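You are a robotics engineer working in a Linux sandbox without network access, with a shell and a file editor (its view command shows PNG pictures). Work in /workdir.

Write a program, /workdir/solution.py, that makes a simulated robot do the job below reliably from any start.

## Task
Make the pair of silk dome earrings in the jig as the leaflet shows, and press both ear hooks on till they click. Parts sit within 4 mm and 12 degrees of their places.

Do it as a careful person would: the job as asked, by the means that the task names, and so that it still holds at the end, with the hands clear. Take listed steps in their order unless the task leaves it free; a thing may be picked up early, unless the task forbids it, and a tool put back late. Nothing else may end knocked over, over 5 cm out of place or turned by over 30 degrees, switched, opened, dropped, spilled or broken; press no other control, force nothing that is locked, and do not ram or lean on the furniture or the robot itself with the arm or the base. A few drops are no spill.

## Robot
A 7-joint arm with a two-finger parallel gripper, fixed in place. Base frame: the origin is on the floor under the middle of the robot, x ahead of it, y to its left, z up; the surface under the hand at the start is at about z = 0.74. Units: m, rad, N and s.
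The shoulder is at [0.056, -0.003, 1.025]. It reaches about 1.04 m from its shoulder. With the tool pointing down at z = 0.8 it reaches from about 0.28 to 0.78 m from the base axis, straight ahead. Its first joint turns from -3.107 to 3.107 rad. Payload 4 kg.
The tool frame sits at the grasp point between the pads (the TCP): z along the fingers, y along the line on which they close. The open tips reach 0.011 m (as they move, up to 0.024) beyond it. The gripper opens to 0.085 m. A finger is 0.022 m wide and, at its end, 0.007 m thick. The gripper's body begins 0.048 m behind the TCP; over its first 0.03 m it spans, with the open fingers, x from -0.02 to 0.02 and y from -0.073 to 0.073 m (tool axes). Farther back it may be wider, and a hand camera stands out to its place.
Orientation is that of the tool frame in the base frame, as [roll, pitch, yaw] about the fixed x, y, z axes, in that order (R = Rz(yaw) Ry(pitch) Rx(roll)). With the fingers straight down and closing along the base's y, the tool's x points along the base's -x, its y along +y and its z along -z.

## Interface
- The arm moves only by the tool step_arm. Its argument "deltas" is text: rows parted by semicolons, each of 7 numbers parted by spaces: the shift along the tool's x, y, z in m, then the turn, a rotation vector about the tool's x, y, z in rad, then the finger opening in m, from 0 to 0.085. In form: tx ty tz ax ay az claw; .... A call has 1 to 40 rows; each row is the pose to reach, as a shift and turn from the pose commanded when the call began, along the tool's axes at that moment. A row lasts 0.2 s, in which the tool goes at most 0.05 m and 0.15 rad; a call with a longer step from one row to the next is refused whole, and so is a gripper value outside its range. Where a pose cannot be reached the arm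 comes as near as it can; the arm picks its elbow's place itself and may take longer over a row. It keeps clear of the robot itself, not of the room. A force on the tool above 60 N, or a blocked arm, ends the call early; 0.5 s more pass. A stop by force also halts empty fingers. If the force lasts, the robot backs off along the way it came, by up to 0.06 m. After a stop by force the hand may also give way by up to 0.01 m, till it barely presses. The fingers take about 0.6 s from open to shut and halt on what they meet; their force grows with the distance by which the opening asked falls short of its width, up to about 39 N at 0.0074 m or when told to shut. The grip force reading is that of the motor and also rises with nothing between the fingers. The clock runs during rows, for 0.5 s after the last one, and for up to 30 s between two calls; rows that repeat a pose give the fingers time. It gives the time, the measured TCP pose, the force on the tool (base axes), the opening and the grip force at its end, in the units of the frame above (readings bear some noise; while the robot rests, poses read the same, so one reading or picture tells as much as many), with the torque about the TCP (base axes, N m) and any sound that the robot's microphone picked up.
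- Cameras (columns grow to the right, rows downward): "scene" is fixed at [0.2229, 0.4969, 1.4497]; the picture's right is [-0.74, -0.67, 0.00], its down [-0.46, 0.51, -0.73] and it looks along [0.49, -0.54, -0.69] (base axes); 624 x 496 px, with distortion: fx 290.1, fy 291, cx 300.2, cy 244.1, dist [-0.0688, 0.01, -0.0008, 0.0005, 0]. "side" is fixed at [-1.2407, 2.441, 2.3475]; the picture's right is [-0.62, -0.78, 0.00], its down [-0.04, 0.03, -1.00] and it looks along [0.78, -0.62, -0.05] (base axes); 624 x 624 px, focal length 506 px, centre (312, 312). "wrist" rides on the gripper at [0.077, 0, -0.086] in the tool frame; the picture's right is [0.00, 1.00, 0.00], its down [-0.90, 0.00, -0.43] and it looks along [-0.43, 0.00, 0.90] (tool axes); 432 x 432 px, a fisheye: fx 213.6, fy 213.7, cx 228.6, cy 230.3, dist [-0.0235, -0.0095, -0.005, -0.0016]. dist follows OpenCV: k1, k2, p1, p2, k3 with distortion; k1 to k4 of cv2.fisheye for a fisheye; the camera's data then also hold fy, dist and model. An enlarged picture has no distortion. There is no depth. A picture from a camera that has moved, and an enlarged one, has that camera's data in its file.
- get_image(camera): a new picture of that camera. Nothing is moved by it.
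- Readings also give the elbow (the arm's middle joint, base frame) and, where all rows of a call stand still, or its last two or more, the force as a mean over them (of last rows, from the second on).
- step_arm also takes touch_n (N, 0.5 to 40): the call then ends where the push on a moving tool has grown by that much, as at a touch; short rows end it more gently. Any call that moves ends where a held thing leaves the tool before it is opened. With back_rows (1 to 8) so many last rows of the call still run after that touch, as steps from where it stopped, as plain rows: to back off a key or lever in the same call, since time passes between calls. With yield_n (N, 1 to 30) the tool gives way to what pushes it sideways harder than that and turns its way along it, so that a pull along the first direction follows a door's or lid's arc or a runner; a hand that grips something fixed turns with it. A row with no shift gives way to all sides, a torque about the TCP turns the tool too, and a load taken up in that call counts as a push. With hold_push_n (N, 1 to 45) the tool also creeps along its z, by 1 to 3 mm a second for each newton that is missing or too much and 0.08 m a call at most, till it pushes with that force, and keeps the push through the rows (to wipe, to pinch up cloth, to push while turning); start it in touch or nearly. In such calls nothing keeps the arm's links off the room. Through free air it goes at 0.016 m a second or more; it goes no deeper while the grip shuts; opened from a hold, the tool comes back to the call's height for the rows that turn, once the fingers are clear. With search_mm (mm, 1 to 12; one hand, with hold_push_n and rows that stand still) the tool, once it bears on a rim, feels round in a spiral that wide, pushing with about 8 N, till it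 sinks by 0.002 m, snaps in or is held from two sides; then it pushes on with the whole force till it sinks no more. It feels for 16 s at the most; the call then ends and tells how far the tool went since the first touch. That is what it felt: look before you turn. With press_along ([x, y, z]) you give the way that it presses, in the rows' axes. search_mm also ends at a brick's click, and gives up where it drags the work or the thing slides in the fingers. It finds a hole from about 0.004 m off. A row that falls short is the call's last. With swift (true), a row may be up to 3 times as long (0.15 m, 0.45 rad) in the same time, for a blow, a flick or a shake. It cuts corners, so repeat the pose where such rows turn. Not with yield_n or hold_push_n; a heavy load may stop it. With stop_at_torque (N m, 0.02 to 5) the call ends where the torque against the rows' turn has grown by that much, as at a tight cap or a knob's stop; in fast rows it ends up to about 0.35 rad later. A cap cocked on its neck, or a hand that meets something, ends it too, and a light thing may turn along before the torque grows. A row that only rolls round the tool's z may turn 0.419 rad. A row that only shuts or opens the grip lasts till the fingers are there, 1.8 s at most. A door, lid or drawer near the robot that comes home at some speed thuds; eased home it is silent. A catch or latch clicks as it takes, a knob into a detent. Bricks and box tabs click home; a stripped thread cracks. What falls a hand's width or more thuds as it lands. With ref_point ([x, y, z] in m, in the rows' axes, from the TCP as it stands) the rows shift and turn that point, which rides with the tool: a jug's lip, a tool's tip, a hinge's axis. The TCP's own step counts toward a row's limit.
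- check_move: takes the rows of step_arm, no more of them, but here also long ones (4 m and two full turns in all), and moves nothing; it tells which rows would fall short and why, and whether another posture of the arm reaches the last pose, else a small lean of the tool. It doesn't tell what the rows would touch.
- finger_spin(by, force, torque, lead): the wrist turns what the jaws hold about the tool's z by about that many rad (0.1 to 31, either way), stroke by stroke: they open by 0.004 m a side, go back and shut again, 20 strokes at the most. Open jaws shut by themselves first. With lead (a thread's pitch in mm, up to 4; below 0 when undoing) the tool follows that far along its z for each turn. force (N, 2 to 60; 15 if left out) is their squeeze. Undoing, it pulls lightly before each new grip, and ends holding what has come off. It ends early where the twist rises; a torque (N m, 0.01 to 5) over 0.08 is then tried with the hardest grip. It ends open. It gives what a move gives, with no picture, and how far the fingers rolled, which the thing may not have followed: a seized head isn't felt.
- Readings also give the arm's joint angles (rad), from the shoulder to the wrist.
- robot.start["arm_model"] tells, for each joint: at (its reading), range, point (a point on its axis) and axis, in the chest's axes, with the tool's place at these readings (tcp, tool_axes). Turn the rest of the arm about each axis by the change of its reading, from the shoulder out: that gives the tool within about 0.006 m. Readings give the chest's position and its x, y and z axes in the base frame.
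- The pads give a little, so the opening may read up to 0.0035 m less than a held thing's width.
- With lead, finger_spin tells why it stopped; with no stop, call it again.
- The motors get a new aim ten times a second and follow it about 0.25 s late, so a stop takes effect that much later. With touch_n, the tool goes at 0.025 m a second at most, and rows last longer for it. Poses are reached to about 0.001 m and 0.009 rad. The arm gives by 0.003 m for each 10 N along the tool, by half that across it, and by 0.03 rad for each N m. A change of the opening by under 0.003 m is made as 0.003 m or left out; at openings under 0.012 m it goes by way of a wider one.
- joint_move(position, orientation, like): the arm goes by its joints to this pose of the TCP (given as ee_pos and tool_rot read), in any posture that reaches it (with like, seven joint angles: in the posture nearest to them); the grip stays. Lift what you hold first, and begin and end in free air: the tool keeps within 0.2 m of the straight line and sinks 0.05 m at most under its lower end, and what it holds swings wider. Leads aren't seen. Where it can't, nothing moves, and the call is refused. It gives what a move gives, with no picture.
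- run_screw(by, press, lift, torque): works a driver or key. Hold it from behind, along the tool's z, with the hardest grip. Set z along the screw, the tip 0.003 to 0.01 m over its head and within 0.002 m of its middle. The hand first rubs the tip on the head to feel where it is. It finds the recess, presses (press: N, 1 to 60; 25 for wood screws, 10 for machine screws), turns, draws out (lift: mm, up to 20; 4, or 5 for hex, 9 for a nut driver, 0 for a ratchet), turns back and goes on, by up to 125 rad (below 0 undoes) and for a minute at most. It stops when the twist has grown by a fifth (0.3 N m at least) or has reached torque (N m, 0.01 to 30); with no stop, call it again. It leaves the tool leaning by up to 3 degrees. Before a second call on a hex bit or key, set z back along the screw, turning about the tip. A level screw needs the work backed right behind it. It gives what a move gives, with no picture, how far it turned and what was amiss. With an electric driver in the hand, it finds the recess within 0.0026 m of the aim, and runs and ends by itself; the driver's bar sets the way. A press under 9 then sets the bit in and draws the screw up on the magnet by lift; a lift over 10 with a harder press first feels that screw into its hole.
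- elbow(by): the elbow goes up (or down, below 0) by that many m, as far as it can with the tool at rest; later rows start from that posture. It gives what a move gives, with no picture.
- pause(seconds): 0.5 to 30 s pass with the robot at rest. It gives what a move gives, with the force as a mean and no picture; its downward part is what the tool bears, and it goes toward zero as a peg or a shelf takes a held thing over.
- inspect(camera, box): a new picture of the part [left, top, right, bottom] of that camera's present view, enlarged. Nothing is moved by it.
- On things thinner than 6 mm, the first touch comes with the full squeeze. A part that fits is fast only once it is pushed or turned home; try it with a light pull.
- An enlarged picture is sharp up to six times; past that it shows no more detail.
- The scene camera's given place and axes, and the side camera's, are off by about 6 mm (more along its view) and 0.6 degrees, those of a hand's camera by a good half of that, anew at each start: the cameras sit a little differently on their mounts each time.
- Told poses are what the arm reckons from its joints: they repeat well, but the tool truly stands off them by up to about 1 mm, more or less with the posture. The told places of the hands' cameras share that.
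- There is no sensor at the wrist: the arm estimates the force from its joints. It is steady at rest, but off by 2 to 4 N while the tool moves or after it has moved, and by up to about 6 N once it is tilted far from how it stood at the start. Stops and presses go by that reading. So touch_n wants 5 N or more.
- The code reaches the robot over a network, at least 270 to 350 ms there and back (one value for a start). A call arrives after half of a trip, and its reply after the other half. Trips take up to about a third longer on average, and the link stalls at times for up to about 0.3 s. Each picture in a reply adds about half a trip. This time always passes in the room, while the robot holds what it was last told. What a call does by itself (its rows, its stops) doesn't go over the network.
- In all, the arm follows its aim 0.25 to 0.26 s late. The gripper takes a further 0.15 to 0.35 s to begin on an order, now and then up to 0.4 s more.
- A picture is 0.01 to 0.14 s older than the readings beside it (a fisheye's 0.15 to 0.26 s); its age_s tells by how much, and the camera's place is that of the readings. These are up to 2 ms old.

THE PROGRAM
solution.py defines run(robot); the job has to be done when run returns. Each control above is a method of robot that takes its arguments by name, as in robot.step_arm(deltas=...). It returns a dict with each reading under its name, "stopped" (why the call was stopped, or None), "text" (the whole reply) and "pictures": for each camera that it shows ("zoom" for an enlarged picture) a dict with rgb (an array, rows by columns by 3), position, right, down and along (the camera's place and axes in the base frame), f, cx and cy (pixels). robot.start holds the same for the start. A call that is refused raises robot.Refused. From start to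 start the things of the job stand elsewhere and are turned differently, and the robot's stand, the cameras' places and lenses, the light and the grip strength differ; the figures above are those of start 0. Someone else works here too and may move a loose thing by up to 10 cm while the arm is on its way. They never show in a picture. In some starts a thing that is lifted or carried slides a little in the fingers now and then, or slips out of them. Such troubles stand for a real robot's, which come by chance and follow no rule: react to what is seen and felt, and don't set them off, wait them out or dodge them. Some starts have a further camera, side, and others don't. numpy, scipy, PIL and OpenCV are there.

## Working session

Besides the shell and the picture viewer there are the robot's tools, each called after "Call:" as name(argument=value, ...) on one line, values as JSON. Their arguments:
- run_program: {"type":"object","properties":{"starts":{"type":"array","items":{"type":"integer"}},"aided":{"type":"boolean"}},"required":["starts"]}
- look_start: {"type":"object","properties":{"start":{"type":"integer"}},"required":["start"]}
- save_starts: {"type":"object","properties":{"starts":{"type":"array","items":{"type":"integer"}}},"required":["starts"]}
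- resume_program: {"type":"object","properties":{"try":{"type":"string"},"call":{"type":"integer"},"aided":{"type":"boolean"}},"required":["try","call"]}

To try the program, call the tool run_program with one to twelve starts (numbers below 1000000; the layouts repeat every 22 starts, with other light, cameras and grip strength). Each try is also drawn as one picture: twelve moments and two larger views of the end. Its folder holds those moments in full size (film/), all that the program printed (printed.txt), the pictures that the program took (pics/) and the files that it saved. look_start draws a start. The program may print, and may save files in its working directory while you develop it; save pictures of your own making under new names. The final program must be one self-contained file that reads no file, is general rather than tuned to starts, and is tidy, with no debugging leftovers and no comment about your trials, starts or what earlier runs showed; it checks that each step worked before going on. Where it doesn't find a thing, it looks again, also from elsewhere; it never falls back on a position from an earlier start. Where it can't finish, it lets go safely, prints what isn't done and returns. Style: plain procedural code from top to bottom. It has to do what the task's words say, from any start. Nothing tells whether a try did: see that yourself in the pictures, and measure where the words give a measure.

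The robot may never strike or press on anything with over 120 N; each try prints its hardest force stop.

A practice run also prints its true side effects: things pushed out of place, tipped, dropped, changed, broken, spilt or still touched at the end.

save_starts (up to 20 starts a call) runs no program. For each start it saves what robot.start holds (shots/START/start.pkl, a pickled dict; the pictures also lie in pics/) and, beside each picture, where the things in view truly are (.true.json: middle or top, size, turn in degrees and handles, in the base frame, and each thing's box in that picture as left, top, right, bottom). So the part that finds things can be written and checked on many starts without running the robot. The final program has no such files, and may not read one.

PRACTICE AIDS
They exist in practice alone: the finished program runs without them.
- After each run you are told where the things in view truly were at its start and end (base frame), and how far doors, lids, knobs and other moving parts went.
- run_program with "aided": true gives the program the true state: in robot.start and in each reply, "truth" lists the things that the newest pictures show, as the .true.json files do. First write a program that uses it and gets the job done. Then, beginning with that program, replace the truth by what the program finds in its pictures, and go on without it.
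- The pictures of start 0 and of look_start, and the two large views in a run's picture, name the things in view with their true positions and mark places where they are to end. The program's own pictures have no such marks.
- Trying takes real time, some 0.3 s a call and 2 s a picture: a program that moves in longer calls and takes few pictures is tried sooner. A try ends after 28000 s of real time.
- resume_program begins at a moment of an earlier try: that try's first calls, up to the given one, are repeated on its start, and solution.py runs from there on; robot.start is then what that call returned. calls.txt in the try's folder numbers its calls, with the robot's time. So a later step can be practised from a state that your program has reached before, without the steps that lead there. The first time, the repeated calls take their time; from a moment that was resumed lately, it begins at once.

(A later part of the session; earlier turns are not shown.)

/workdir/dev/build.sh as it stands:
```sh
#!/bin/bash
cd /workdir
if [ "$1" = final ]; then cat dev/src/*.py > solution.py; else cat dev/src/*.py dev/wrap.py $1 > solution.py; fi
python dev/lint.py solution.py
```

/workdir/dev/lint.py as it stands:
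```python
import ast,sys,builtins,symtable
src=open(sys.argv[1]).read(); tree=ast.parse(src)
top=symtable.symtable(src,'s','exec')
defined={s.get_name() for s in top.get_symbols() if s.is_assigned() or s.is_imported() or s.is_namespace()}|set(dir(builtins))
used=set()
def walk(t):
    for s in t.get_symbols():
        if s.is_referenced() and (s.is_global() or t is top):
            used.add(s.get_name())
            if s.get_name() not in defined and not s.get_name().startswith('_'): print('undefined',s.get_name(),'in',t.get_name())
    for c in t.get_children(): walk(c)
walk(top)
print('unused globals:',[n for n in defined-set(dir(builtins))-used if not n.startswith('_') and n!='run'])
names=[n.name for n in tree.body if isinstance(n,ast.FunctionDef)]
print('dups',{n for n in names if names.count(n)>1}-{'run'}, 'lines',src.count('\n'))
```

Call:
run_program(starts=[500,501,502,503,504,505,506,507,508,509,510,511], aided=true)

```text
start 500: the program ran to its end; ended at 1377 s after 776 calls; force stops 0; side effects: none; picture: runs/035_start500/film.png
truly, at the start (base frame, m): earring jig middle [0.589, -0.062, 0.762], turned -157.0 degrees; silk dome middle [0.739, -0.015, 0.761], turned 157.0 degrees; pearl drop pin middle [0.6, -0.21, 0.783], turned -90.0 degrees; silk dome middle [0.756, -0.078, 0.761], turned -41.0 degrees; silk bead middle [0.754, -0.284, 0.758], turned 28.0 degrees; ear hook middle [0.737, -0.223, 0.757], turned -62.0 degrees
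truly, at the end (base frame, m): earring jig middle [0.466, -0.055, 0.751], turned -90.0 degrees; silk dome middle [0.466, -0.094, 0.775], turned 157.0 degrees; stone spacer middle [0.466, -0.095, 0.789], turned -127.0 degrees; silk bead middle [0.467, -0.014, 0.8], turned -57.0 degrees; silk dome middle [0.466, -0.015, 0.775], turned -132.0 degrees; stone spacer middle [0.467, -0.014, 0.789], turned 98.0 degrees; silk bead middle [0.466, -0.095, 0.8], turned -141.0 degrees; ear hook middle [0.466, -0.016, 0.822], turned -90.0 degrees; ear hook middle [0.466, -0.096, 0.822], turned -91.0 degrees; earring board middle [0.685, -0.075, 0.749], turned -90.0 degrees
t=1376 calls=776 cpu=74 [5, 5] 117:the pin slipped out; 153:the pin is not in its place; 353:the dome slipped out; 385:the dome is not in its place; 523:the bead slipped out; 551:the bead is not in its place; 651:the hook slipped out

start 501: the program ran to its end; ended at 1462 s after 787 calls; force stops 0; side effects: none; picture: runs/035_start501/film.png
truly, at the start (base frame, m): earring jig middle [0.514, 0.01, 0.762], turned 163.0 degrees; pearl drop pin middle [0.55, 0.11, 0.783], turned -90.0 degrees; silk dome middle [0.745, -0.032, 0.761], turned -47.0 degrees; pearl drop pin middle [0.55, -0.16, 0.783], turned -90.0 degrees; silk dome middle [0.669, -0.189, 0.761], turned 56.0 degrees; stone spacer middle [0.668, -0.044, 0.755], turned -97.0 degrees; silk bead middle [0.743, -0.109, 0.758], turned -119.0 degrees; earring board middle [0.635, -0.025, 0.749], turned -90.0 degrees
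truly, at the end (base frame, m): earring jig middle [0.417, 0.016, 0.751], turned 90.0 degrees; silk dome middle [0.417, -0.025, 0.775], turned -87.0 degrees; stone spacer middle [0.417, -0.025, 0.789], turned 32.0 degrees; silk bead middle [0.417, -0.025, 0.8], turned -10.0 degrees; silk dome middle [0.417, 0.056, 0.775], turned 52.0 degrees; stone spacer middle [0.416, 0.056, 0.789], turned -90.0 degrees; silk bead middle [0.417, 0.056, 0.8], turned -109.0 degrees; ear hook middle [0.417, -0.026, 0.822], turned -91.0 degrees; ear hook middle [0.417, 0.055, 0.822], turned -90.0 degrees; earring board middle [0.635, -0.025, 0.749], turned -90.0 degrees
t=1462 calls=787 cpu=83 [5, 5] 89:the pin slipped out; 121:the pin is not in its place; 331:the dome slipped out; 363:the dome is not in its place; 646:the hook slipped out; 678:the hook is not in its place

start 502: the program ran to its end; ended at 1799 s after 991 calls; force stops 0; side effects: none; picture: runs/035_start502/film.png
truly, at the start (base frame, m): earring jig middle [0.545, 0.067, 0.762], turned 10.0 degrees; pearl drop pin middle [0.55, 0.21, 0.783], turned -90.0 degrees; silk dome middle [0.713, 0.16, 0.761], turned 127.0 degrees; stone spacer middle [0.712, -0.037, 0.755], turned -50.0 degrees; silk bead middle [0.749, 0.267, 0.758], turned 126.0 degrees; pearl drop pin middle [0.55, -0.06, 0.783], turned -90.0 degrees; silk dome middle [0.693, 0.065, 0.761], turned 96.0 degrees; stone spacer middle [0.744, 0.016, 0.755], turned -124.0 degrees; silk bead middle [0.612, -0.076, 0.758], turned 106.0 degrees; ear hook middle [0.77, 0.162, 0.746], turned -5.0 degrees; ear hook middle [0.613, 0.194, 0.759], turned -78.0 degrees; earring board middle [0.635, 0.075, 0.749], turned -90.0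 degrees
truly, at the end (base frame, m): earring jig middle [0.417, 0.076, 0.751], turned 90.0 degrees; silk dome middle [0.417, 0.116, 0.775], turned -87.0 degrees; silk bead middle [0.417, 0.116, 0.8], turned 169.0 degrees; silk dome middle [0.417, 0.036, 0.775], turned -66.0 degrees; stone spacer middle [0.416, 0.116, 0.789], turned -109.0 degrees; silk bead middle [0.416, 0.036, 0.8], turned -106.0 degrees; ear hook middle [0.417, 0.115, 0.822], turned -91.0 degrees; ear hook middle [0.417, 0.035, 0.822], turned -90.0 degrees; earring board middle [0.635, 0.075, 0.749], turned -90.0 degrees
t=1798 calls=991 cpu=113 [5, 5] 117:the pin slipped out; 149:the pin is not in its place; 343:the dome slipped out; 375:the dome is not in its place; 429:the dome is not seen in the fingers; 555:the dome cannot be gripped the right way; 740:the bead slipped out; 772:the bead is not in its place

start 503: the program ran to its end; ended at 1360 s after 727 calls; force stops 0; side effects: none; picture: runs/035_start503/film.png
truly, at the start (base frame, m): earring jig middle [0.532, -0.017, 0.762], turned 101.0 degrees; pearl drop pin middle [0.5, 0.11, 0.783], turned -90.0 degrees; silk dome middle [0.585, 0.11, 0.761], turned -120.0 degrees; stone spacer middle [0.681, -0.057, 0.755], turned 102.0 degrees; silk bead middle [0.69, 0.137, 0.758], turned 24.0 degrees; pearl drop pin middle [0.5, -0.16, 0.783], turned -90.0 degrees; silk dome middle [0.556, -0.21, 0.761], turned 19.0 degrees; stone spacer middle [0.648, 0.057, 0.755], turned 42.0 degrees; silk bead middle [0.689, -0.104, 0.758], turned -12.0 degrees; ear hook middle [0.719, 0.174, 0.754], turned -102.0 degrees; earring board middle [0.585, -0.025, 0.749], turned -90.0 degrees
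truly, at the end (base frame, m): earring jig middle [0.532, -0.017, 0.762], turned 101.0 degrees; silk dome middle [0.524, 0.023, 0.786], turned -101.0 degrees; stone spacer middle [0.524, 0.023, 0.8], turned 103.0 degrees; silk bead middle [0.524, 0.023, 0.811], turned 20.0 degrees; silk dome middle [0.539, -0.056, 0.786], turned 6.0 degrees; silk bead middle [0.539, -0.056, 0.811], turned -12.0 degrees; ear hook middle [0.525, 0.021, 0.833], turned -79.0 degrees; ear hook middle [0.54, -0.057, 0.833], turned -80.0 degrees; earring board middle [0.585, -0.025, 0.749], turned -90.0 degrees; earring leaflet middle [0.85, -0.054, 0.873], turned -85.0 degrees
t=1359 calls=727 cpu=78 [5, 5] 69:the pin slipped out; 101:the pin is not in its place; 240:the dome slipped out; 276:the dome is not in its place; 538:the hook slipped out; 570:the hook is not in its place

start 504: the program ran to its end; ended at 1186 s after 670 calls; force stops 0; side effects: none; picture: runs/035_start504/film.png
truly, at the start (base frame, m): earring jig middle [0.526, -0.108, 0.762], turned 28.0 degrees; pearl drop pin middle [0.55, 0.06, 0.783], turned -90.0 degrees; silk dome middle [0.702, -0.068, 0.761], turned 130.0 degrees; silk bead middle [0.702, 0.009, 0.758], turned 101.0 degrees; pearl drop pin middle [0.55, -0.21, 0.783], turned -90.0 degrees; silk dome middle [0.735, -0.137, 0.761], turned 119.0 degrees; ear hook middle [0.653, 0.019, 0.757], turned -163.0 degrees; ear hook middle [0.621, 0.002, 0.757], turned -9.0 degrees
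truly, at the end (base frame, m): earring jig middle [0.418, -0.095, 0.751], turned 90.0 degrees; silk dome middle [0.417, -0.135, 0.775], turned -111.0 degrees; stone spacer middle [0.418, -0.055, 0.789], turned 53.0 degrees; silk bead middle [0.417, -0.135, 0.8], turned -147.0 degrees; silk dome middle [0.417, -0.055, 0.775], turned 38.0 degrees; stone spacer middle [0.418, -0.135, 0.789], turned 68.0 degrees; silk bead middle [0.418, -0.055, 0.8], turned -40.0 degrees; ear hook middle [0.417, -0.056, 0.822], turned -91.0 degrees; ear hook middle [0.417, -0.136, 0.822], turned -91.0 degrees; earring board middle [0.635, -0.075, 0.749], turned -90.0 degrees
t=1185 calls=670 cpu=60 [5, 5] 123:the pin slipped out; 155:the pin is not in its place; 281:the dome slipped out; 313:the dome is not in its place; 457:the bead slipped out; 485:the bead is not in its place

start 505: the program ran to its end; ended at 1283 s after 721 calls; force stops 0; side effects: none; picture: runs/035_start505/film.png
truly, at the start (base frame, m): earring jig middle [0.545, -0.075, 0.762], turned -90.0 degrees; pearl drop pin middle [0.5, 0.06, 0.783], turned -90.0 degrees; silk dome middle [0.658, 0.05, 0.761], turned 135.0 degrees; stone spacer middle [0.565, 0.051, 0.755], turned 157.0 degrees; silk bead middle [0.69, -0.054, 0.758], turned -4.0 degrees; pearl drop pin middle [0.5, -0.21, 0.783], turned -90.0 degrees; silk dome middle [0.664, -0.288, 0.761], turned 82.0 degrees; stone spacer middle [0.632, -0.168, 0.755], turned 41.0 degrees; silk bead middle [0.645, -0.203, 0.758], turned -139.0 degrees; ear hook middle [0.694, -0.002, 0.757], turned 90.0 degrees; ear hook middle [0.672, -0.131, 0.757], turned -132.0 degrees; earring board middle [0.585, -0.075, 0.749], turned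 -90.0 degrees
truly, at the end (base frame, m): earring jig middle [0.545, -0.075, 0.762], turned -90.0 degrees; silk dome middle [0.545, -0.115, 0.786], turned 176.0 degrees; silk bead middle [0.545, -0.035, 0.811], turned 29.0 degrees; silk dome middle [0.545, -0.035, 0.786], turned 97.0 degrees; stone spacer middle [0.545, -0.035, 0.8], turned 123.0 degrees; silk bead middle [0.546, -0.115, 0.811], turned -8.0 degrees; ear hook middle [0.545, -0.036, 0.833], turned -90.0 degrees; ear hook middle [0.545, -0.116, 0.833], turned -90.0 degrees; earring board middle [0.585, -0.075, 0.749], turned -90.0 degrees; earring leaflet middle [0.838, -0.07, 0.873], turned -89.0 degrees
t=1282 calls=721 cpu=76 [5, 5] 67:the pin slipped out; 103:the pin is not in its place; 211:the dome slipped out; 243:the dome is not in its place; 466:the bead slipped out; 506:the bead is not in its place

start 506: the program ran to its end; ended at 1179 s after 639 calls; force stops 0; side effects: none; picture: runs/035_start506/film.png
truly, at the start (base frame, m): earring jig middle [0.557, -0.009, 0.761], turned 22.0 degrees; pearl drop pin middle [0.6, 0.11, 0.783], turned -90.0 degrees; silk dome middle [0.787, -0.206, 0.761], turned -74.0 degrees; silk bead middle [0.772, -0.058, 0.758], turned 173.0 degrees; pearl drop pin middle [0.6, -0.16, 0.783], turned -90.0 degrees; silk dome middle [0.777, -0.115, 0.761], turned 40.0 degrees; silk bead middle [0.686, -0.15, 0.758], turned -19.0 degrees; ear hook middle [0.71, 0.083, 0.757], turned 119.0 degrees; earring board middle [0.685, -0.025, 0.749], turned -90.0 degrees
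truly, at the end (base frame, m): earring jig middle [0.465, -0.003, 0.751], turned 90.0 degrees; silk dome middle [0.464, 0.037, 0.775], turned -148.0 degrees; stone spacer middle [0.464, 0.037, 0.789], turned 40.0 degrees; silk bead middle [0.464, 0.037, 0.8], turned 175.0 degrees; silk dome middle [0.465, -0.044, 0.775], turned 76.0 degrees; silk bead middle [0.465, -0.044, 0.8], turned -108.0 degrees; ear hook middle [0.464, 0.036, 0.822], turned -88.0 degrees; ear hook middle [0.465, -0.045, 0.822], turned -91.0 degrees; earring board middle [0.685, -0.025, 0.749], turned -90.0 degrees
t=1178 calls=639 cpu=61 [5, 5] 87:the pin slipped out; 202:the dome slipped out; 234:the dome is not in its place; 379:the bead slipped out; 411:the bead is not in its place; 548:the hook is no longer where it was

start 507: the program ran to its end; ended at 1533 s after 862 calls; force stops 0; side effects: none; picture: runs/035_start507/film.png
truly, at the start (base frame, m): earring jig middle [0.523, -0.005, 0.762], turned -179.0 degrees; pearl drop pin middle [0.55, 0.16, 0.783], turned -90.0 degrees; silk dome middle [0.725, -0.076, 0.761], turned 9.0 degrees; silk bead middle [0.615, 0.186, 0.758], turned 8.0 degrees; pearl drop pin middle [0.55, -0.11, 0.783], turned -90.0 degrees; silk dome middle [0.644, 0.104, 0.761], turned -129.0 degrees; stone spacer middle [0.621, -0.155, 0.755], turned -7.0 degrees; silk bead middle [0.709, -0.134, 0.758], turned -42.0 degrees; ear hook middle [0.676, 0.01, 0.757], turned 163.0 degrees; earring board middle [0.635, 0.025, 0.749], turned -90.0 degrees; earring leaflet middle [0.907, 0.037, 0.873], turned -86.0 degrees
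truly, at the end (base frame, m): earring jig middle [0.415, -0.012, 0.751], turned -90.0 degrees; silk dome middle [0.415, 0.028, 0.775], turned 24.0 degrees; stone spacer middle [0.415, 0.028, 0.789], turned 120.0 degrees; silk bead middle [0.415, -0.052, 0.8], turned -11.0 degrees; silk dome middle [0.415, -0.052, 0.775], turned -110.0 degrees; stone spacer middle [0.415, -0.052, 0.789], turned -24.0 degrees; silk bead middle [0.416, 0.028, 0.8], turned -32.0 degrees; ear hook middle [0.415, -0.054, 0.822], turned -89.0 degrees; ear hook middle [0.415, 0.026, 0.822], turned -89.0 degrees; earring board middle [0.635, 0.025, 0.749], turned -90.0 degrees
t=1532 calls=862 cpu=82 [5, 5] 115:the pin slipped out; 147:the pin is not in its place; 261:no pin is to be seen; 359:the dome slipped out; 387:the dome is not in its place; 464:the dome slipped out; 492:the dome is not in its place; 596:the spacer slipped out; 628:the spacer is not in its place

start 508: the program ran to its end; ended at 1206 s after 678 calls; force stops 0; side effects: none; picture: runs/035_start508/film.png
truly, at the start (base frame, m): earring jig middle [0.515, 0.113, 0.762], turned 145.0 degrees; pearl drop pin middle [0.55, 0.21, 0.783], turned -90.0 degrees; silk dome middle [0.671, 0.258, 0.761], turned -96.0 degrees; silk bead middle [0.748, 0.159, 0.758], turned 95.0 degrees; pearl drop pin middle [0.55, -0.06, 0.783], turned -90.0 degrees; silk dome middle [0.671, 0.036, 0.761], turned 32.0 degrees; silk bead middle [0.608, -0.002, 0.758], turned -134.0 degrees; earring board middle [0.635, 0.075, 0.749], turned -90.0 degrees
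truly, at the end (base frame, m): earring jig middle [0.414, 0.094, 0.751], turned 89.0 degrees; silk dome middle [0.415, 0.134, 0.775], turned -56.0 degrees; stone spacer middle [0.413, 0.054, 0.789], turned -170.0 degrees; silk bead middle [0.415, 0.135, 0.8], turned 96.0 degrees; silk dome middle [0.414, 0.055, 0.775], turned 76.0 degrees; stone spacer middle [0.415, 0.134, 0.789], turned 26.0 degrees; silk bead middle [0.414, 0.054, 0.8], turned -148.0 degrees; ear hook middle [0.414, 0.053, 0.822], turned -92.0 degrees; ear hook middle [0.415, 0.133, 0.822], turned -92.0 degrees; earring board middle [0.635, 0.075, 0.749], turned -90.0 degrees
t=1206 calls=678 cpu=65 [5, 5] 83:the pin slipped out; 119:the pin is not in its place; 226:the dome slipped out; 258:the dome is not in its place; 396:the spacer slipped out; 428:the spacer is not in its place

start 509: the program ran to its end; ended at 1240 s after 696 calls; force stops 0; side effects: none; picture: runs/035_start509/film.png
truly, at the start (base frame, m): earring jig middle [0.556, -0.033, 0.761], turned -126.0 degrees; pearl drop pin middle [0.6, 0.11, 0.783], turned -90.0 degrees; silk dome middle [0.744, 0.189, 0.761], turned -85.0 degrees; stone spacer middle [0.827, 0.17, 0.744], turned -70.0 degrees; silk bead middle [0.795, 0.189, 0.758], turned -172.0 degrees; pearl drop pin middle [0.6, -0.16, 0.783], turned -90.0 degrees; silk dome middle [0.71, -0.015, 0.761], turned -113.0 degrees; stone spacer middle [0.662, 0.065, 0.755], turned -76.0 degrees; silk bead middle [0.739, -0.091, 0.758], turned 163.0 degrees; ear hook middle [0.78, 0.059, 0.757], turned 105.0 degrees; ear hook middle [0.791, -0.05, 0.757], turned 60.0 degrees
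truly, at the end (base frame, m): earring jig middle [0.465, -0.024, 0.751], turned -90.0 degrees; silk dome middle [0.465, 0.015, 0.775], turned -109.0 degrees; stone spacer middle [0.464, 0.015, 0.789], turned -126.0 degrees; silk bead middle [0.465, 0.015, 0.8], turned -137.0 degrees; silk dome middle [0.465, -0.065, 0.775], turned 165.0 degrees; silk bead middle [0.466, -0.064, 0.8], turned 160.0 degrees; ear hook middle [0.465, -0.066, 0.822], turned -91.0 degrees; ear hook middle [0.465, 0.014, 0.822], turned -91.0 degrees; earring board middle [0.685, -0.025, 0.749], turned -90.0 degrees
t=1239 calls=696 cpu=65 [5, 5] 85:the pin slipped out; 125:the pin is not in its place; 232:the dome slipped out; 264:the dome is not in its place; 413:the spacer slipped out; 441:the spacer is not in its place

start 510: the program ran to its end; ended at 1723 s after 938 calls; force stops 0; side effects: none; picture: runs/035_start510/film.png
truly, at the start (base frame, m): earring jig middle [0.49, 0.043, 0.762], turned -121.0 degrees; pearl drop pin middle [0.5, 0.21, 0.783], turned -90.0 degrees; silk dome middle [0.664, 0.147, 0.761], turned -26.0 degrees; stone spacer middle [0.659, 0.247, 0.755], turned 177.0 degrees; silk bead middle [0.66, -0.047, 0.758], turned 103.0 degrees; pearl drop pin middle [0.5, -0.06, 0.783], turned -90.0 degrees; silk dome middle [0.687, -0.126, 0.761], turned -43.0 degrees; silk bead middle [0.614, -0.125, 0.758], turned 114.0 degrees; ear hook middle [0.564, -0.067, 0.757], turned -140.0 degrees; ear hook middle [0.612, 0.152, 0.757], turned -125.0 degrees
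truly, at the end (base frame, m): earring jig middle [0.396, 0.036, 0.751], turned -90.0 degrees; silk dome middle [0.396, -0.003, 0.775], turned -46.0 degrees; stone spacer middle [0.397, 0.077, 0.789], turned 179.0 degrees; silk bead middle [0.396, 0.076, 0.8], turned 115.0 degrees; silk dome middle [0.396, 0.077, 0.775], turned -2.0 degrees; stone spacer middle [0.396, -0.004, 0.789], turned -147.0 degrees; silk bead middle [0.396, -0.004, 0.8], turned 57.0 degrees; ear hook middle [0.396, -0.005, 0.822], turned -89.0 degrees; ear hook middle [0.396, 0.075, 0.822], turned -90.0 degrees; earring board middle [0.585, 0.079, 0.749], turned -90.0 degrees; earring leaflet middle [0.87, 0.039, 0.873], turned -91.0 degrees
t=1722 calls=938 cpu=135 [5, 5] 87:the pin slipped out; 203:the dome slipped out; 235:the dome is not in its place; 290:the dome is no longer where it was; 424:the dome cannot be gripped the right way; 462:the dome slipped out; 656:the bead slipped out; 759:the hook slipped out; 791:the hook is not in its place

start 511: the program ran to its end; ended at 1215 s after 673 calls; force stops 0; side effects: none; picture: runs/035_start511/film.png
truly, at the start (base frame, m): earring jig middle [0.537, -0.103, 0.762], turned 50.0 degrees; pearl drop pin middle [0.55, 0.06, 0.783], turned -90.0 degrees; silk dome middle [0.732, 0.001, 0.761], turned -119.0 degrees; silk bead middle [0.729, -0.079, 0.758], turned -103.0 degrees; silk dome middle [0.674, -0.292, 0.761], turned -55.0 degrees; silk bead middle [0.743, -0.201, 0.758], turned 129.0 degrees; earring board middle [0.635, -0.075, 0.749], turned -90.0 degrees
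truly, at the end (base frame, m): earring jig middle [0.416, -0.093, 0.751], turned 90.0 degrees; silk dome middle [0.416, -0.053, 0.775], turned -111.0 degrees; silk bead middle [0.416, -0.133, 0.8], turned -129.0 degrees; silk dome middle [0.415, -0.133, 0.775], turned -102.0 degrees; stone spacer middle [0.416, -0.053, 0.789], turned -116.0 degrees; silk bead middle [0.416, -0.053, 0.8], turned 148.0 degrees; ear hook middle [0.416, -0.054, 0.822], turned -91.0 degrees; ear hook middle [0.415, -0.134, 0.822], turned -91.0 degrees; earring board middle [0.635, -0.075, 0.749], turned -90.0 degrees
t=1214 calls=673 cpu=62 [5, 5] 85:the pin slipped out; 117:the pin is not in its place; 240:the dome slipped out; 272:the dome is not in its place; 376:the spacer slipped out; 404:the spacer is not in its place
```

```bash
cd /workdir; dev/build.sh final; wc -l solution.py; ls; ls dev/src
```

```text
unused globals: []
dups set() lines 1943
1943 solution.py
dev
pics
runs
shots
solution.py
start0
10_head.py
15_parts.py
20_arm.py
30_camera.py
40_vision.py
50_table.py
60_find.py
70_handle.py
80_build.py
```

```bash
cd /workdir; sed -n 1,480p solution.py
```

```text
"""Makes the pair of silk dome earrings: pins, domes, spacers, beads and ear hooks, in that order.

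Everything is found with the wrist camera. Parts are located by fitting their outlines to pairs of
enlarged pictures, grasps and paths are checked against a simple model of hand and table, and every
step is looked at before the next one begins.
"""
from itertools import product
from types import SimpleNamespace

import cv2
import numpy as np
from scipy import ndimage
from scipy.optimize import least_squares
from scipy.spatial.transform import Rotation

MM = 0.001
UP = np.array([0.0, 0.0, 1.0])

S = SimpleNamespace()  # what is known of the robot and the table; filled in by run()


class Setback(Exception):
    """A step did not work out and has to be tried again."""


def failure(step, *arguments):
    """Runs a step and returns what went wrong, or None."""
    try:
        step(*arguments)
    except (Setback, S.robot.Refused) as setback:
        return str(setback)
    except (ValueError, IndexError, cv2.error):
        return "a picture could not be made out"
    return None


# ---------------------------------------------------------------- geometry

def unit(v):
    return np.asarray(v, float) / max(np.linalg.norm(v), 1e-12)


def turn(vector):
    return Rotation.from_rotvec(vector).as_matrix()


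def turn_vector(R):
    return Rotation.from_matrix(R).as_rotvec()


def about_z(angle):
    c, s = np.cos(angle), np.sin(angle)
    return np.array([[c, -s, 0], [s, c, 0], [0, 0, 1]])


def about_y(angle):
    c, s = np.cos(angle), np.sin(angle)
    return np.array([[c, 0, s], [0, 1, 0], [-s, 0, c]])


def wrap(angle):
    return (angle + np.pi) % (2 * np.pi) - np.pi


def heading(v):
    return np.arctan2(v[1], v[0])


def angle_between(a, b):
    return np.arctan2(np.linalg.norm(np.cross(a, b)), np.dot(a, b))


def shortest_turn(a, b):
    """Rotation vector that takes direction a to direction b."""
    axis = np.cross(a, b)
    if np.linalg.norm(axis) < 1e-9:
        axis = np.cross(a, [0.6, 0.8, 0.1])
    return unit(axis) * angle_between(a, b)


def flat_distance(a, b):
    return np.hypot(a[0] - b[0], a[1] - b[1])


def hand(side, tilt=0.0, roll=0.0):
    """Tool orientation with the camera towards heading `side`; a positive tilt lifts the camera."""
    return about_z(side) @ about_y(-tilt) @ turn([roll, 0, 0]) @ np.diag([1.0, -1.0, -1.0])


# ---------------------------------------------------------------- the things
# A part's frame has its origin in the middle of the foot and z along the pin. Profiles are in mm.

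def rings(*profile):
    """Points on a body of revolution, from (height, radius) pairs."""
    angles = np.linspace(0, 2 * np.pi, 32, endpoint=False)
    return MM * np.array([(r * np.cos(a), r * np.sin(a), h) for h, r in profile for a in angles])


def balls(points, radius):
    """Spheres (x, y, z, radius) round the points."""
    return np.c_[points, np.full(len(points), radius * MM)]


def on_axis(*heights):
    return MM * np.outer(heights, UP)


def block(half_x, half_y, *heights):
    return MM * np.array([(x, y, z) for x in (-half_x, half_x) for y in (-half_y, half_y) for z in heights])


def shaft(bottom):
    return rings((bottom, 1.15), (61.5, 1.15), (64, 0.1))


BOARD_HALF = np.array([0.12, 0.26])
BOARD_THICKNESS = 11 * MM
LEAFLET_LEAN = np.radians(27)
JIG_HALF = MM * np.array([75, 32, 11.5])
HOLES = MM * np.array([(-40, 0, 23), (40, 0, 23)])
HOLE_DEPTH = 11 * MM
HOOK_WIRE = MM * np.array([(0, 0, h) for h in (16, 17.5, 19, 20.5, 22)]
                          + [(4.6 - 4.6 * np.cos(a), 0, 23.6 + 4.6 * np.sin(a)) for a in np.linspace(0, np.pi, 7)]
                          + [(9.2, 0, h) for h in (22, 20.5, 19, 17.5)])
DOME_ARC = np.linspace(0.08, 1.5, 9)
DOME_ASLANT = np.radians(151)  # a tilt at which a fallen dome lies still
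DOME_CAP = 18.5 * MM  # the height at which a pin meets the hole in the dome's top


def grip(height, width, depth, squeeze):
    """Where a thing is held, its width there, how far the tips reach past that, and the opening to ask for."""
    return SimpleNamespace(height=height * MM, width=width * MM, depth=depth * MM, squeeze=squeeze * MM)


# For each kind: its height, the height of its thickest piece, its seat above the pin's foot, its grip,
# its outlines by colour, its gold wire if it has one, and spheres that fill it.
KINDS = {
    "jig": SimpleNamespace(
        colour="light", height=23 * MM, middle=11.5 * MM, seat=None, grip=grip(7, 64, 5, 0), wire=None,
        outlines=[("light", [block(70, 27.2, 23)]), ("light", [block(70, 27.2, 13.5, 23)]),
                  ("dark", [block(74.8, 31.5, 1, 13.5)]), ("dark", [rings((0, 4.3)) + hole for hole in HOLES])],
        spheres=balls(np.vstack([block(x, y, 6, 17) for x in (14, 41, 69) for y in (9, 26)]), 6)),
    "pin": SimpleNamespace(
        colour="gold", height=64 * MM, middle=24 * MM, seat=0.0, grip=grip(26, 8.2, 7, 0), wire=None,
        outlines=[("gold", [rings((16.5, 3), (29.7, 4)), shaft(29.7)])],
        spheres=np.vstack([balls(on_axis(4.4, 11, 19, 26), 4.4), balls(on_axis(34, 41, 48, 55, 62.5), 1.5)])),
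    "dome": SimpleNamespace(
        colour="teal", height=20.3 * MM, middle=9 * MM, seat=13 * MM, grip=grip(5, 36, 3.6, 29),
        wire=rings((18.1, 8.6)), rim=rings((0, 17.6)),  # the rim shows only from below
        outlines=[("teal", [rings(*zip(3 + 17.3 * np.sin(DOME_ARC), 17.75 * np.cos(DOME_ARC)))])],
        spheres=np.vstack([balls(on_axis(10.2), 10.2), balls(rings((11, 6.5))[2::4], 7.3),
                           balls(rings((6, 12))[::4], 6)])),
    "spacer": SimpleNamespace(
        colour="gold", height=8 * MM, middle=4 * MM, seat=33 * MM, grip=grip(4, 13.7, 2.7, 6), wire=None,
        outlines=[("studded", [rings((0, 5.3), (3, 6.4), (5.5, 6.4), (8, 6.1))])],
        spheres=balls(rings((4, 3))[::4], 4)),
    "bead": SimpleNamespace(
        colour="blue", height=14 * MM, middle=7 * MM, seat=41 * MM, grip=grip(7, 16.5, 5.5, 11), wire=None,
        outlines=[("blue", [rings((0, 5), (1.2, 7), (3.5, 8), (7, 8.4), (10.5, 8), (12.8, 7), (14, 5))])],
        spheres=balls(rings((7, 1.4))[::4], 7)),
    "hook": SimpleNamespace(
        colour="gold", height=29 * MM, middle=6.5 * MM, seat=55 * MM, grip=grip(7.2, 13, 5, 0), wire=HOOK_WIRE,
        outlines=[("gold", [rings((0, 4.9), (1.5, 6.25), (10.6, 6.25), (13.5, 3))])],
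        spheres=np.vstack([balls(on_axis(6.3), 6.3), balls(HOOK_WIRE[1::2], 0.6)])),
}
ORDER = ("pin", "dome", "spacer", "bead", "hook")
REVERSIBLE = ("spacer", "bead")
HOOK_FLAT = np.pi / 8  # the hook's barrel has eight flats, the first at this angle from its wire
FINGER_GAP = 9 * MM
RELEASE_GAP = 15 * MM


def pose(kind, c, R):
    return SimpleNamespace(kind=kind, c=c, R=R)


def placed(points, part):
    return points @ part.R.T + part.c


def with_axis(axis):
    """A frame whose z is the axis and whose y is level."""
    return about_z(heading(axis)) @ about_y(angle_between(axis, UP))


def reversed_part(part):
    return pose(part.kind, placed(KINDS[part.kind].height * UP, part), part.R @ about_y(np.pi))


def moved(part, change, pivot):
    """The part shifted by change[:3] and turned by change[3:] about the point of its axis at height `pivot`."""
    R = turn(change[3:]) @ part.R
    return pose(part.kind, part.c + change[:3] + pivot * (part.R[:, 2] - R[:, 2]), R)


def in_tool(part, p, R):
    return pose(part.kind, R.T @ (part.c - p), R.T @ part.R)


def in_room(held):
    return pose(held.kind, S.p + S.R @ held.c, S.R @ held.R)


# ---------------------------------------------------------------- the arm and what it must not touch

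def measure_arm(start):
    """Shoulder and link lengths, from the arm model."""
    model = start["arm_model"]
    points = np.array(model["point"])
    S.shoulder = np.array(start["chest position"]) + [points[0, 0], points[0, 1], points[1, 2]]
    S.upper_arm = np.linalg.norm(points[3] - points[1])
    S.forearm = np.linalg.norm(points[5] - points[3])
    S.hand_length = np.linalg.norm(np.array(model["tcp"]) - points[5])


def wrist_reach(p, R):
    return p - S.hand_length * R[:, 2] - S.shoulder


def joints_for(p, R):
    """Joint angles of the elbow-up posture that comes nearest to a tool pose."""
    w, a, b = wrist_reach(p, R), S.upper_arm, S.forearm
    elbow = np.arccos(np.clip((w @ w - a * a - b * b) / (2 * a * b), -1, 1))
    lift = np.arctan2(np.hypot(w[0], w[1]), w[2]) - np.arctan2(b * np.sin(elbow), a + b * np.cos(elbow))
    M = (about_z(heading(w)) @ about_y(lift + elbow)).T @ R @ about_z(np.pi)
    return np.array([heading(w), lift, 0.0, elbow, -np.arctan2(M[1, 2], M[0, 2]),
                     np.arccos(np.clip(M[2, 2], -1, 1)), -np.arctan2(M[2, 1], -M[2, 0])])


def pose_for(q):
    """The tool pose at these joint angles."""
    upper, fore = about_z(q[0]) @ about_y(q[1]), about_z(q[0]) @ about_y(q[1] + q[3])
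    R = fore @ about_z(-q[4]) @ about_y(q[5]) @ about_z(np.pi - q[6])
    return S.shoulder + S.upper_arm * upper[:, 2] + S.forearm * fore[:, 2] + S.hand_length * R[:, 2], R


def reachable(p, R, slack=0.0):
    """Whether the pose is well inside the arm's range; slack from 0 to 1 gives up the reserve."""
    q = joints_for(p, R)
    reach = np.linalg.norm(wrist_reach(p, R))
    return (0.29 - 0.02 * slack < reach < S.upper_arm + S.forearm - 0.022 + 0.012 * slack
            and abs(q[4]) < 1.7 + 0.5 * slack and 0.3 - 0.15 * slack < q[5] < 1.92 + 0.08 * slack
            and abs(q[6]) < 2.9 + 0.15 * slack)


def tip_reach(opening):
    """How far the finger tips lie beyond the TCP; they swing on an arc."""
    return np.sqrt(0.0571 ** 2 - (opening / 2 - 0.0049) ** 2) - 0.0330


def grid(xs, ys, zs, radius):
    return [(x, y, z, radius) for x in xs for y in ys for z in zs]


def hand_spheres(opening):
    """The hand as spheres (x, y, z, radius) in the tool frame."""
    tip, half, spheres = tip_reach(opening), opening / 2, []
    for s in (1, -1):
        pad = s * (half + np.array([0, 0.0035, 0.007]))
        spheres += grid(np.linspace(-0.011, 0.011, 7), pad, [tip], 0)
        spheres += grid([-0.011, 0, 0.011], pad[::2], tip - np.array([0.004, 0.008, 0.014, 0.022]), 0)
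        spheres += grid([-0.007, 0.007], [s * (half + 0.009)], tip - np.array([0.014, 0.024]), 0.006)
        spheres += grid([0], [s * (half + 0.014)], [tip - 0.04], 0.016)
        spheres += grid([0], [s * (0.04 + 0.3 * half)], [-0.045, -0.07], 0.02)
    spheres += grid([0], [0], [-0.09, -0.12], 0.043) + grid([0], [0], [-0.16, -0.21, -0.26, -0.31], 0.05)
    spheres += grid([0.082], [0], [-0.097], 0.022) + grid([0.058], [-0.028, 0, 0.028], [-0.16], 0.026)
    spheres += grid([-0.047], [-0.015, 0.015], [-0.095, -0.115], 0.017)
    return np.array(spheres)


def solid(centre, half=(0, 0, 0), R=np.eye(3), radius=0.0):
    """An obstacle: a box with rounded edges."""
    return np.r_[centre, half, R.ravel(), radius]


def distances(points, solids):
    """Distance of every point from every solid."""
    solids = np.asarray(solids)
    axes = solids[:, 6:15].reshape(-1, 3, 3)
    q = np.abs((points[None] - solids[:, None, :3]) @ axes) - solids[:, None, 3:6]
    return np.linalg.norm(np.maximum(q, 0), axis=2) + np.minimum(q.max(axis=2), 0) - solids[:, 15:]


def clearance(p, R, spheres, solids):
    return (distances(spheres[:, :3] @ R.T + p, solids) - spheres[:, 3]).min()


def placed_spheres(part):
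    spheres = KINDS[part.kind].spheres
    return np.c_[placed(spheres[:, :3], part), spheres[:, 3]]


def moving_spheres():
    """The hand together with what it holds."""
    return np.vstack([hand_spheres(S.width)] + ([placed_spheres(S.held)] if S.held else []))


# ---------------------------------------------------------------- moving

def note(reply):
    S.reading = np.array(reply["ee_pos"], float)
    S.p = S.reading + S.reading_error
    S.R = Rotation.from_euler("xyz", reply["tool_rot"]).as_matrix()
    S.width, S.force = reply["grip_width"], np.array(reply.get("mean force", reply["force"]), float)
    S.clicks += any(row.startswith("heard") and ("snap" in row or "click" in row) for row in reply["text"].split("\n"))
    return reply


def lean_and_side(R):
    lean = shortest_turn(-UP, R[:, 2])
    return lean, heading(turn(-lean) @ R[:, 0])


def wrist_swing(p0, R0, p1, R1):
    """The turn about the vertical between two poses that keeps the last joint inside its range."""
    q = joints_for(p1, R1) - joints_for(p0, R0)
    return q[0] + q[6] + wrap(lean_and_side(R1)[1] - lean_and_side(R0)[1] - q[0] - q[6])


def line(p0, R0, p1, R1, step):
    """Poses on the straight way to a goal, at most `step` apart."""
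    (lean0, side0), (lean1, _) = lean_and_side(R0), lean_and_side(R1)
    swing = wrist_swing(p0, R0, p1, R1)
    count = max(np.linalg.norm(p1 - p0) / step, (abs(swing) + np.linalg.norm(lean1 - lean0)) / 0.14, 1)
    return [(p0 + f * (p1 - p0), turn(lean0 + f * (lean1 - lean0)) @ hand(side0 + f * swing))
            for f in np.linspace(0, 1, int(np.ceil(count)) + 1)[1:]]


def curve(p0, R0, p1, R1, step):
    """Poses on the way to a goal on which all joints turn evenly."""
    def poses(count):
        return [pose_for(q) for q in np.linspace(joints_for(p0, R0), joints_for(p1, R1), count + 1)]

    rough = poses(20)
    longest = max(max(np.linalg.norm(b[0] - a[0]) / step, np.linalg.norm(turn_vector(a[1].T @ b[1])) / 0.135)
                  for a, b in zip(rough, rough[1:]))
    return poses(int(20 * longest) + 1)[1:-1] + [(p1, R1)]


def follow(poses, **options):
    """Moves through the poses, one to a row, and returns the last reply."""
    p0, R0 = S.p, S.R
    for first in range(0, len(poses), 40):
        batch = poses[first:first + 40]
        rows = [np.r_[R0.T @ (p - p0), turn_vector(R0.T @ R), S.opening] for p, R in batch]
        text = "; ".join(" ".join(f"{v:.5f}" for v in row) for row in rows)
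        reply = note(S.robot.step_arm(deltas=text, **options))
        p0, R0 = batch[-1]
        if reply["stopped"] or np.linalg.norm(S.p - p0) > 0.015:
            break
    return reply


def glide(p=None, R=None, step=0.04, rest=0, **options):
    """Moves straight to a pose and rests there for some rows."""
    poses = line(S.p, S.R, S.p if p is None else p, S.R if R is None else R, step)
    return follow(poses + poses[-1:] * rest, **options)


def set_fingers(opening):
    S.opening = float(np.clip(opening, 0, 0.085))
    for _ in range(3):
        if not glide(rest=2)["stopped"]:
            break


def swing_to(p, R):
    """Goes to a pose in free air by the joints, into the elbow-up posture."""
    note(S.robot.joint_move(position=p.tolist(), orientation=Rotation.from_matrix(R).as_euler("xyz").tolist(),
                            like=joints_for(p, R).tolist()))


def within_reach(p, R):
    """The point, drawn towards the robot or pushed away from it until the arm reaches it."""
    for _ in range(40):
        w = wrist_reach(p, R)
        if 0.31 < np.linalg.norm(w) < S.upper_arm + S.forearm - 0.025:
            break
        p = p + 0.005 * unit([w[0], w[1], 0]) * (1 if np.linalg.norm(w) < 0.5 else -1)
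    return p


def routes(p0, R0, p1, R1):
    """Ways to a pose as lists of legs (shape, position, orientation), the most direct first."""
    yield [(line, p1, R1)]
    for z in max(p0[2], p1[2]) + np.array([0, 0.02, 0.045, 0.08, 0.13]):
        rise, over = within_reach(np.r_[p0[:2], z], R0), within_reach(np.r_[p1[:2], z], R1)
        for shape in (line, curve):
            yield [(line, rise, R0), (shape, over, R1), (line, p1, R1)]


def trace(route, step):
    """The poses along a route, with a short rest at each corner."""
    poses = [(S.p, S.R)]
    for shape, p, R in route:
        if np.linalg.norm(p - poses[-1][0]) > 1e-6 or not np.allclose(R, poses[-1][1]):
            poses += poses[-1:] * 2 * (len(poses) > 1) + shape(*poses[-1], p, R, step)
    return poses[1:] or poses


def free_route(p, R):
    """The most direct route on which the arm stays in its range and the hand keeps its distance, or None."""
    spheres, solids = moving_spheres(), obstacles()
    ends = [(end, clearance(*end, spheres, solids) - 0.002) for end in ((S.p, S.R), (p, R))]
    cramped = not reachable(S.p, S.R, 1)

    def free(q, Q):
        away = [np.linalg.norm(q - end[0]) + 0.05 * np.linalg.norm(Q - end[1]) for end, _ in ends]
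        margin = min(0.012, *(room + 0.3 * max(d - 0.05, 0) for (_, room), d in zip(ends, away)))
        return (reachable(q, Q, 1) or cramped and away[0] < 0.12) and clearance(q, Q, spheres, solids) > margin

    return next((route for route in routes(S.p, S.R, p, R) if all(free(*at) for at in trace(route, 0.008))), None)


def travel(p, R, rest=0):
    """Goes to a pose by a free route."""
    for _ in range(3):
        route = free_route(p, R)
        if route is None:
            raise Setback("there is no free way")
        poses = trace(route, 0.03 if S.held else 0.045)
        reply = follow(poses + poses[-1:] * rest)
        if not check_hold(reply):
            break
    if np.linalg.norm(S.p - p) > 0.008 or np.linalg.norm(S.R - R) > 0.1:
        raise Setback("the arm did not arrive")


# ---------------------------------------------------------------- taking pictures

def camera_axes(picture):
    axes = np.column_stack([picture["right"], picture["down"], picture["along"]])
    return Rotation.from_matrix(axes).as_matrix()


def measure_camera(start):
    """The wrist camera's lens and its told place on the hand."""
    S.lens = start["pictures"]["wrist"]
    S.mount_R = S.R.T @ camera_axes(S.lens)
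    S.mount_error = np.zeros(6)
    S.sightings = [np.c_[0.3 * np.eye(3), np.zeros((3, 4))]]
    as_view(S.lens)


def camera_pose(view, error=None):
    """Place and axes of the camera for a view, corrected for the error of its mount."""
    error = S.mount_error if error is None else error
    return view.position + view.axes @ error[:3], view.axes @ turn(error[3:])


def project(view, points, error=None):
    position, axes = camera_pose(view, error)
    q = (np.atleast_2d(points) - position) @ axes
    lens = view.lens
    if lens.get("model") != "fisheye":
        return q[:, :2] / q[:, 2:] * lens["f"] + [lens["cx"], lens["cy"]]
    radius = np.maximum(np.hypot(q[:, 0], q[:, 1]), 1e-9)
    angle = np.arctan2(radius, q[:, 2])
    bent = angle * np.polyval(list(lens["dist"])[::-1] + [1], angle ** 2)
    return q[:, :2] * (bent / radius)[:, None] * [lens["f"], lens["fy"]] + [lens["cx"], lens["cy"]]


def ray(view, pixel):
    """Origin and direction of the line of sight through a pixel of an enlarged view."""
    position, axes = camera_pose(view)
    lens = view.lens
    return position, unit(axes @ [pixel[0] - lens["cx"], pixel[1] - lens["cy"], lens["f"]])


def pixels_per_metre(view, point):
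    position, axes = camera_pose(view)
    return view.lens["f"] / ((point - position) @ axes[:, 2])


def as_view(picture):
    """A picture with the camera's pose, from which the newest pose of the tool follows.

    The position readings are off by a constant. All pictures together tell that from the camera's place on the hand.
    """
    position, axes = np.array(picture["position"]), camera_axes(picture)
```

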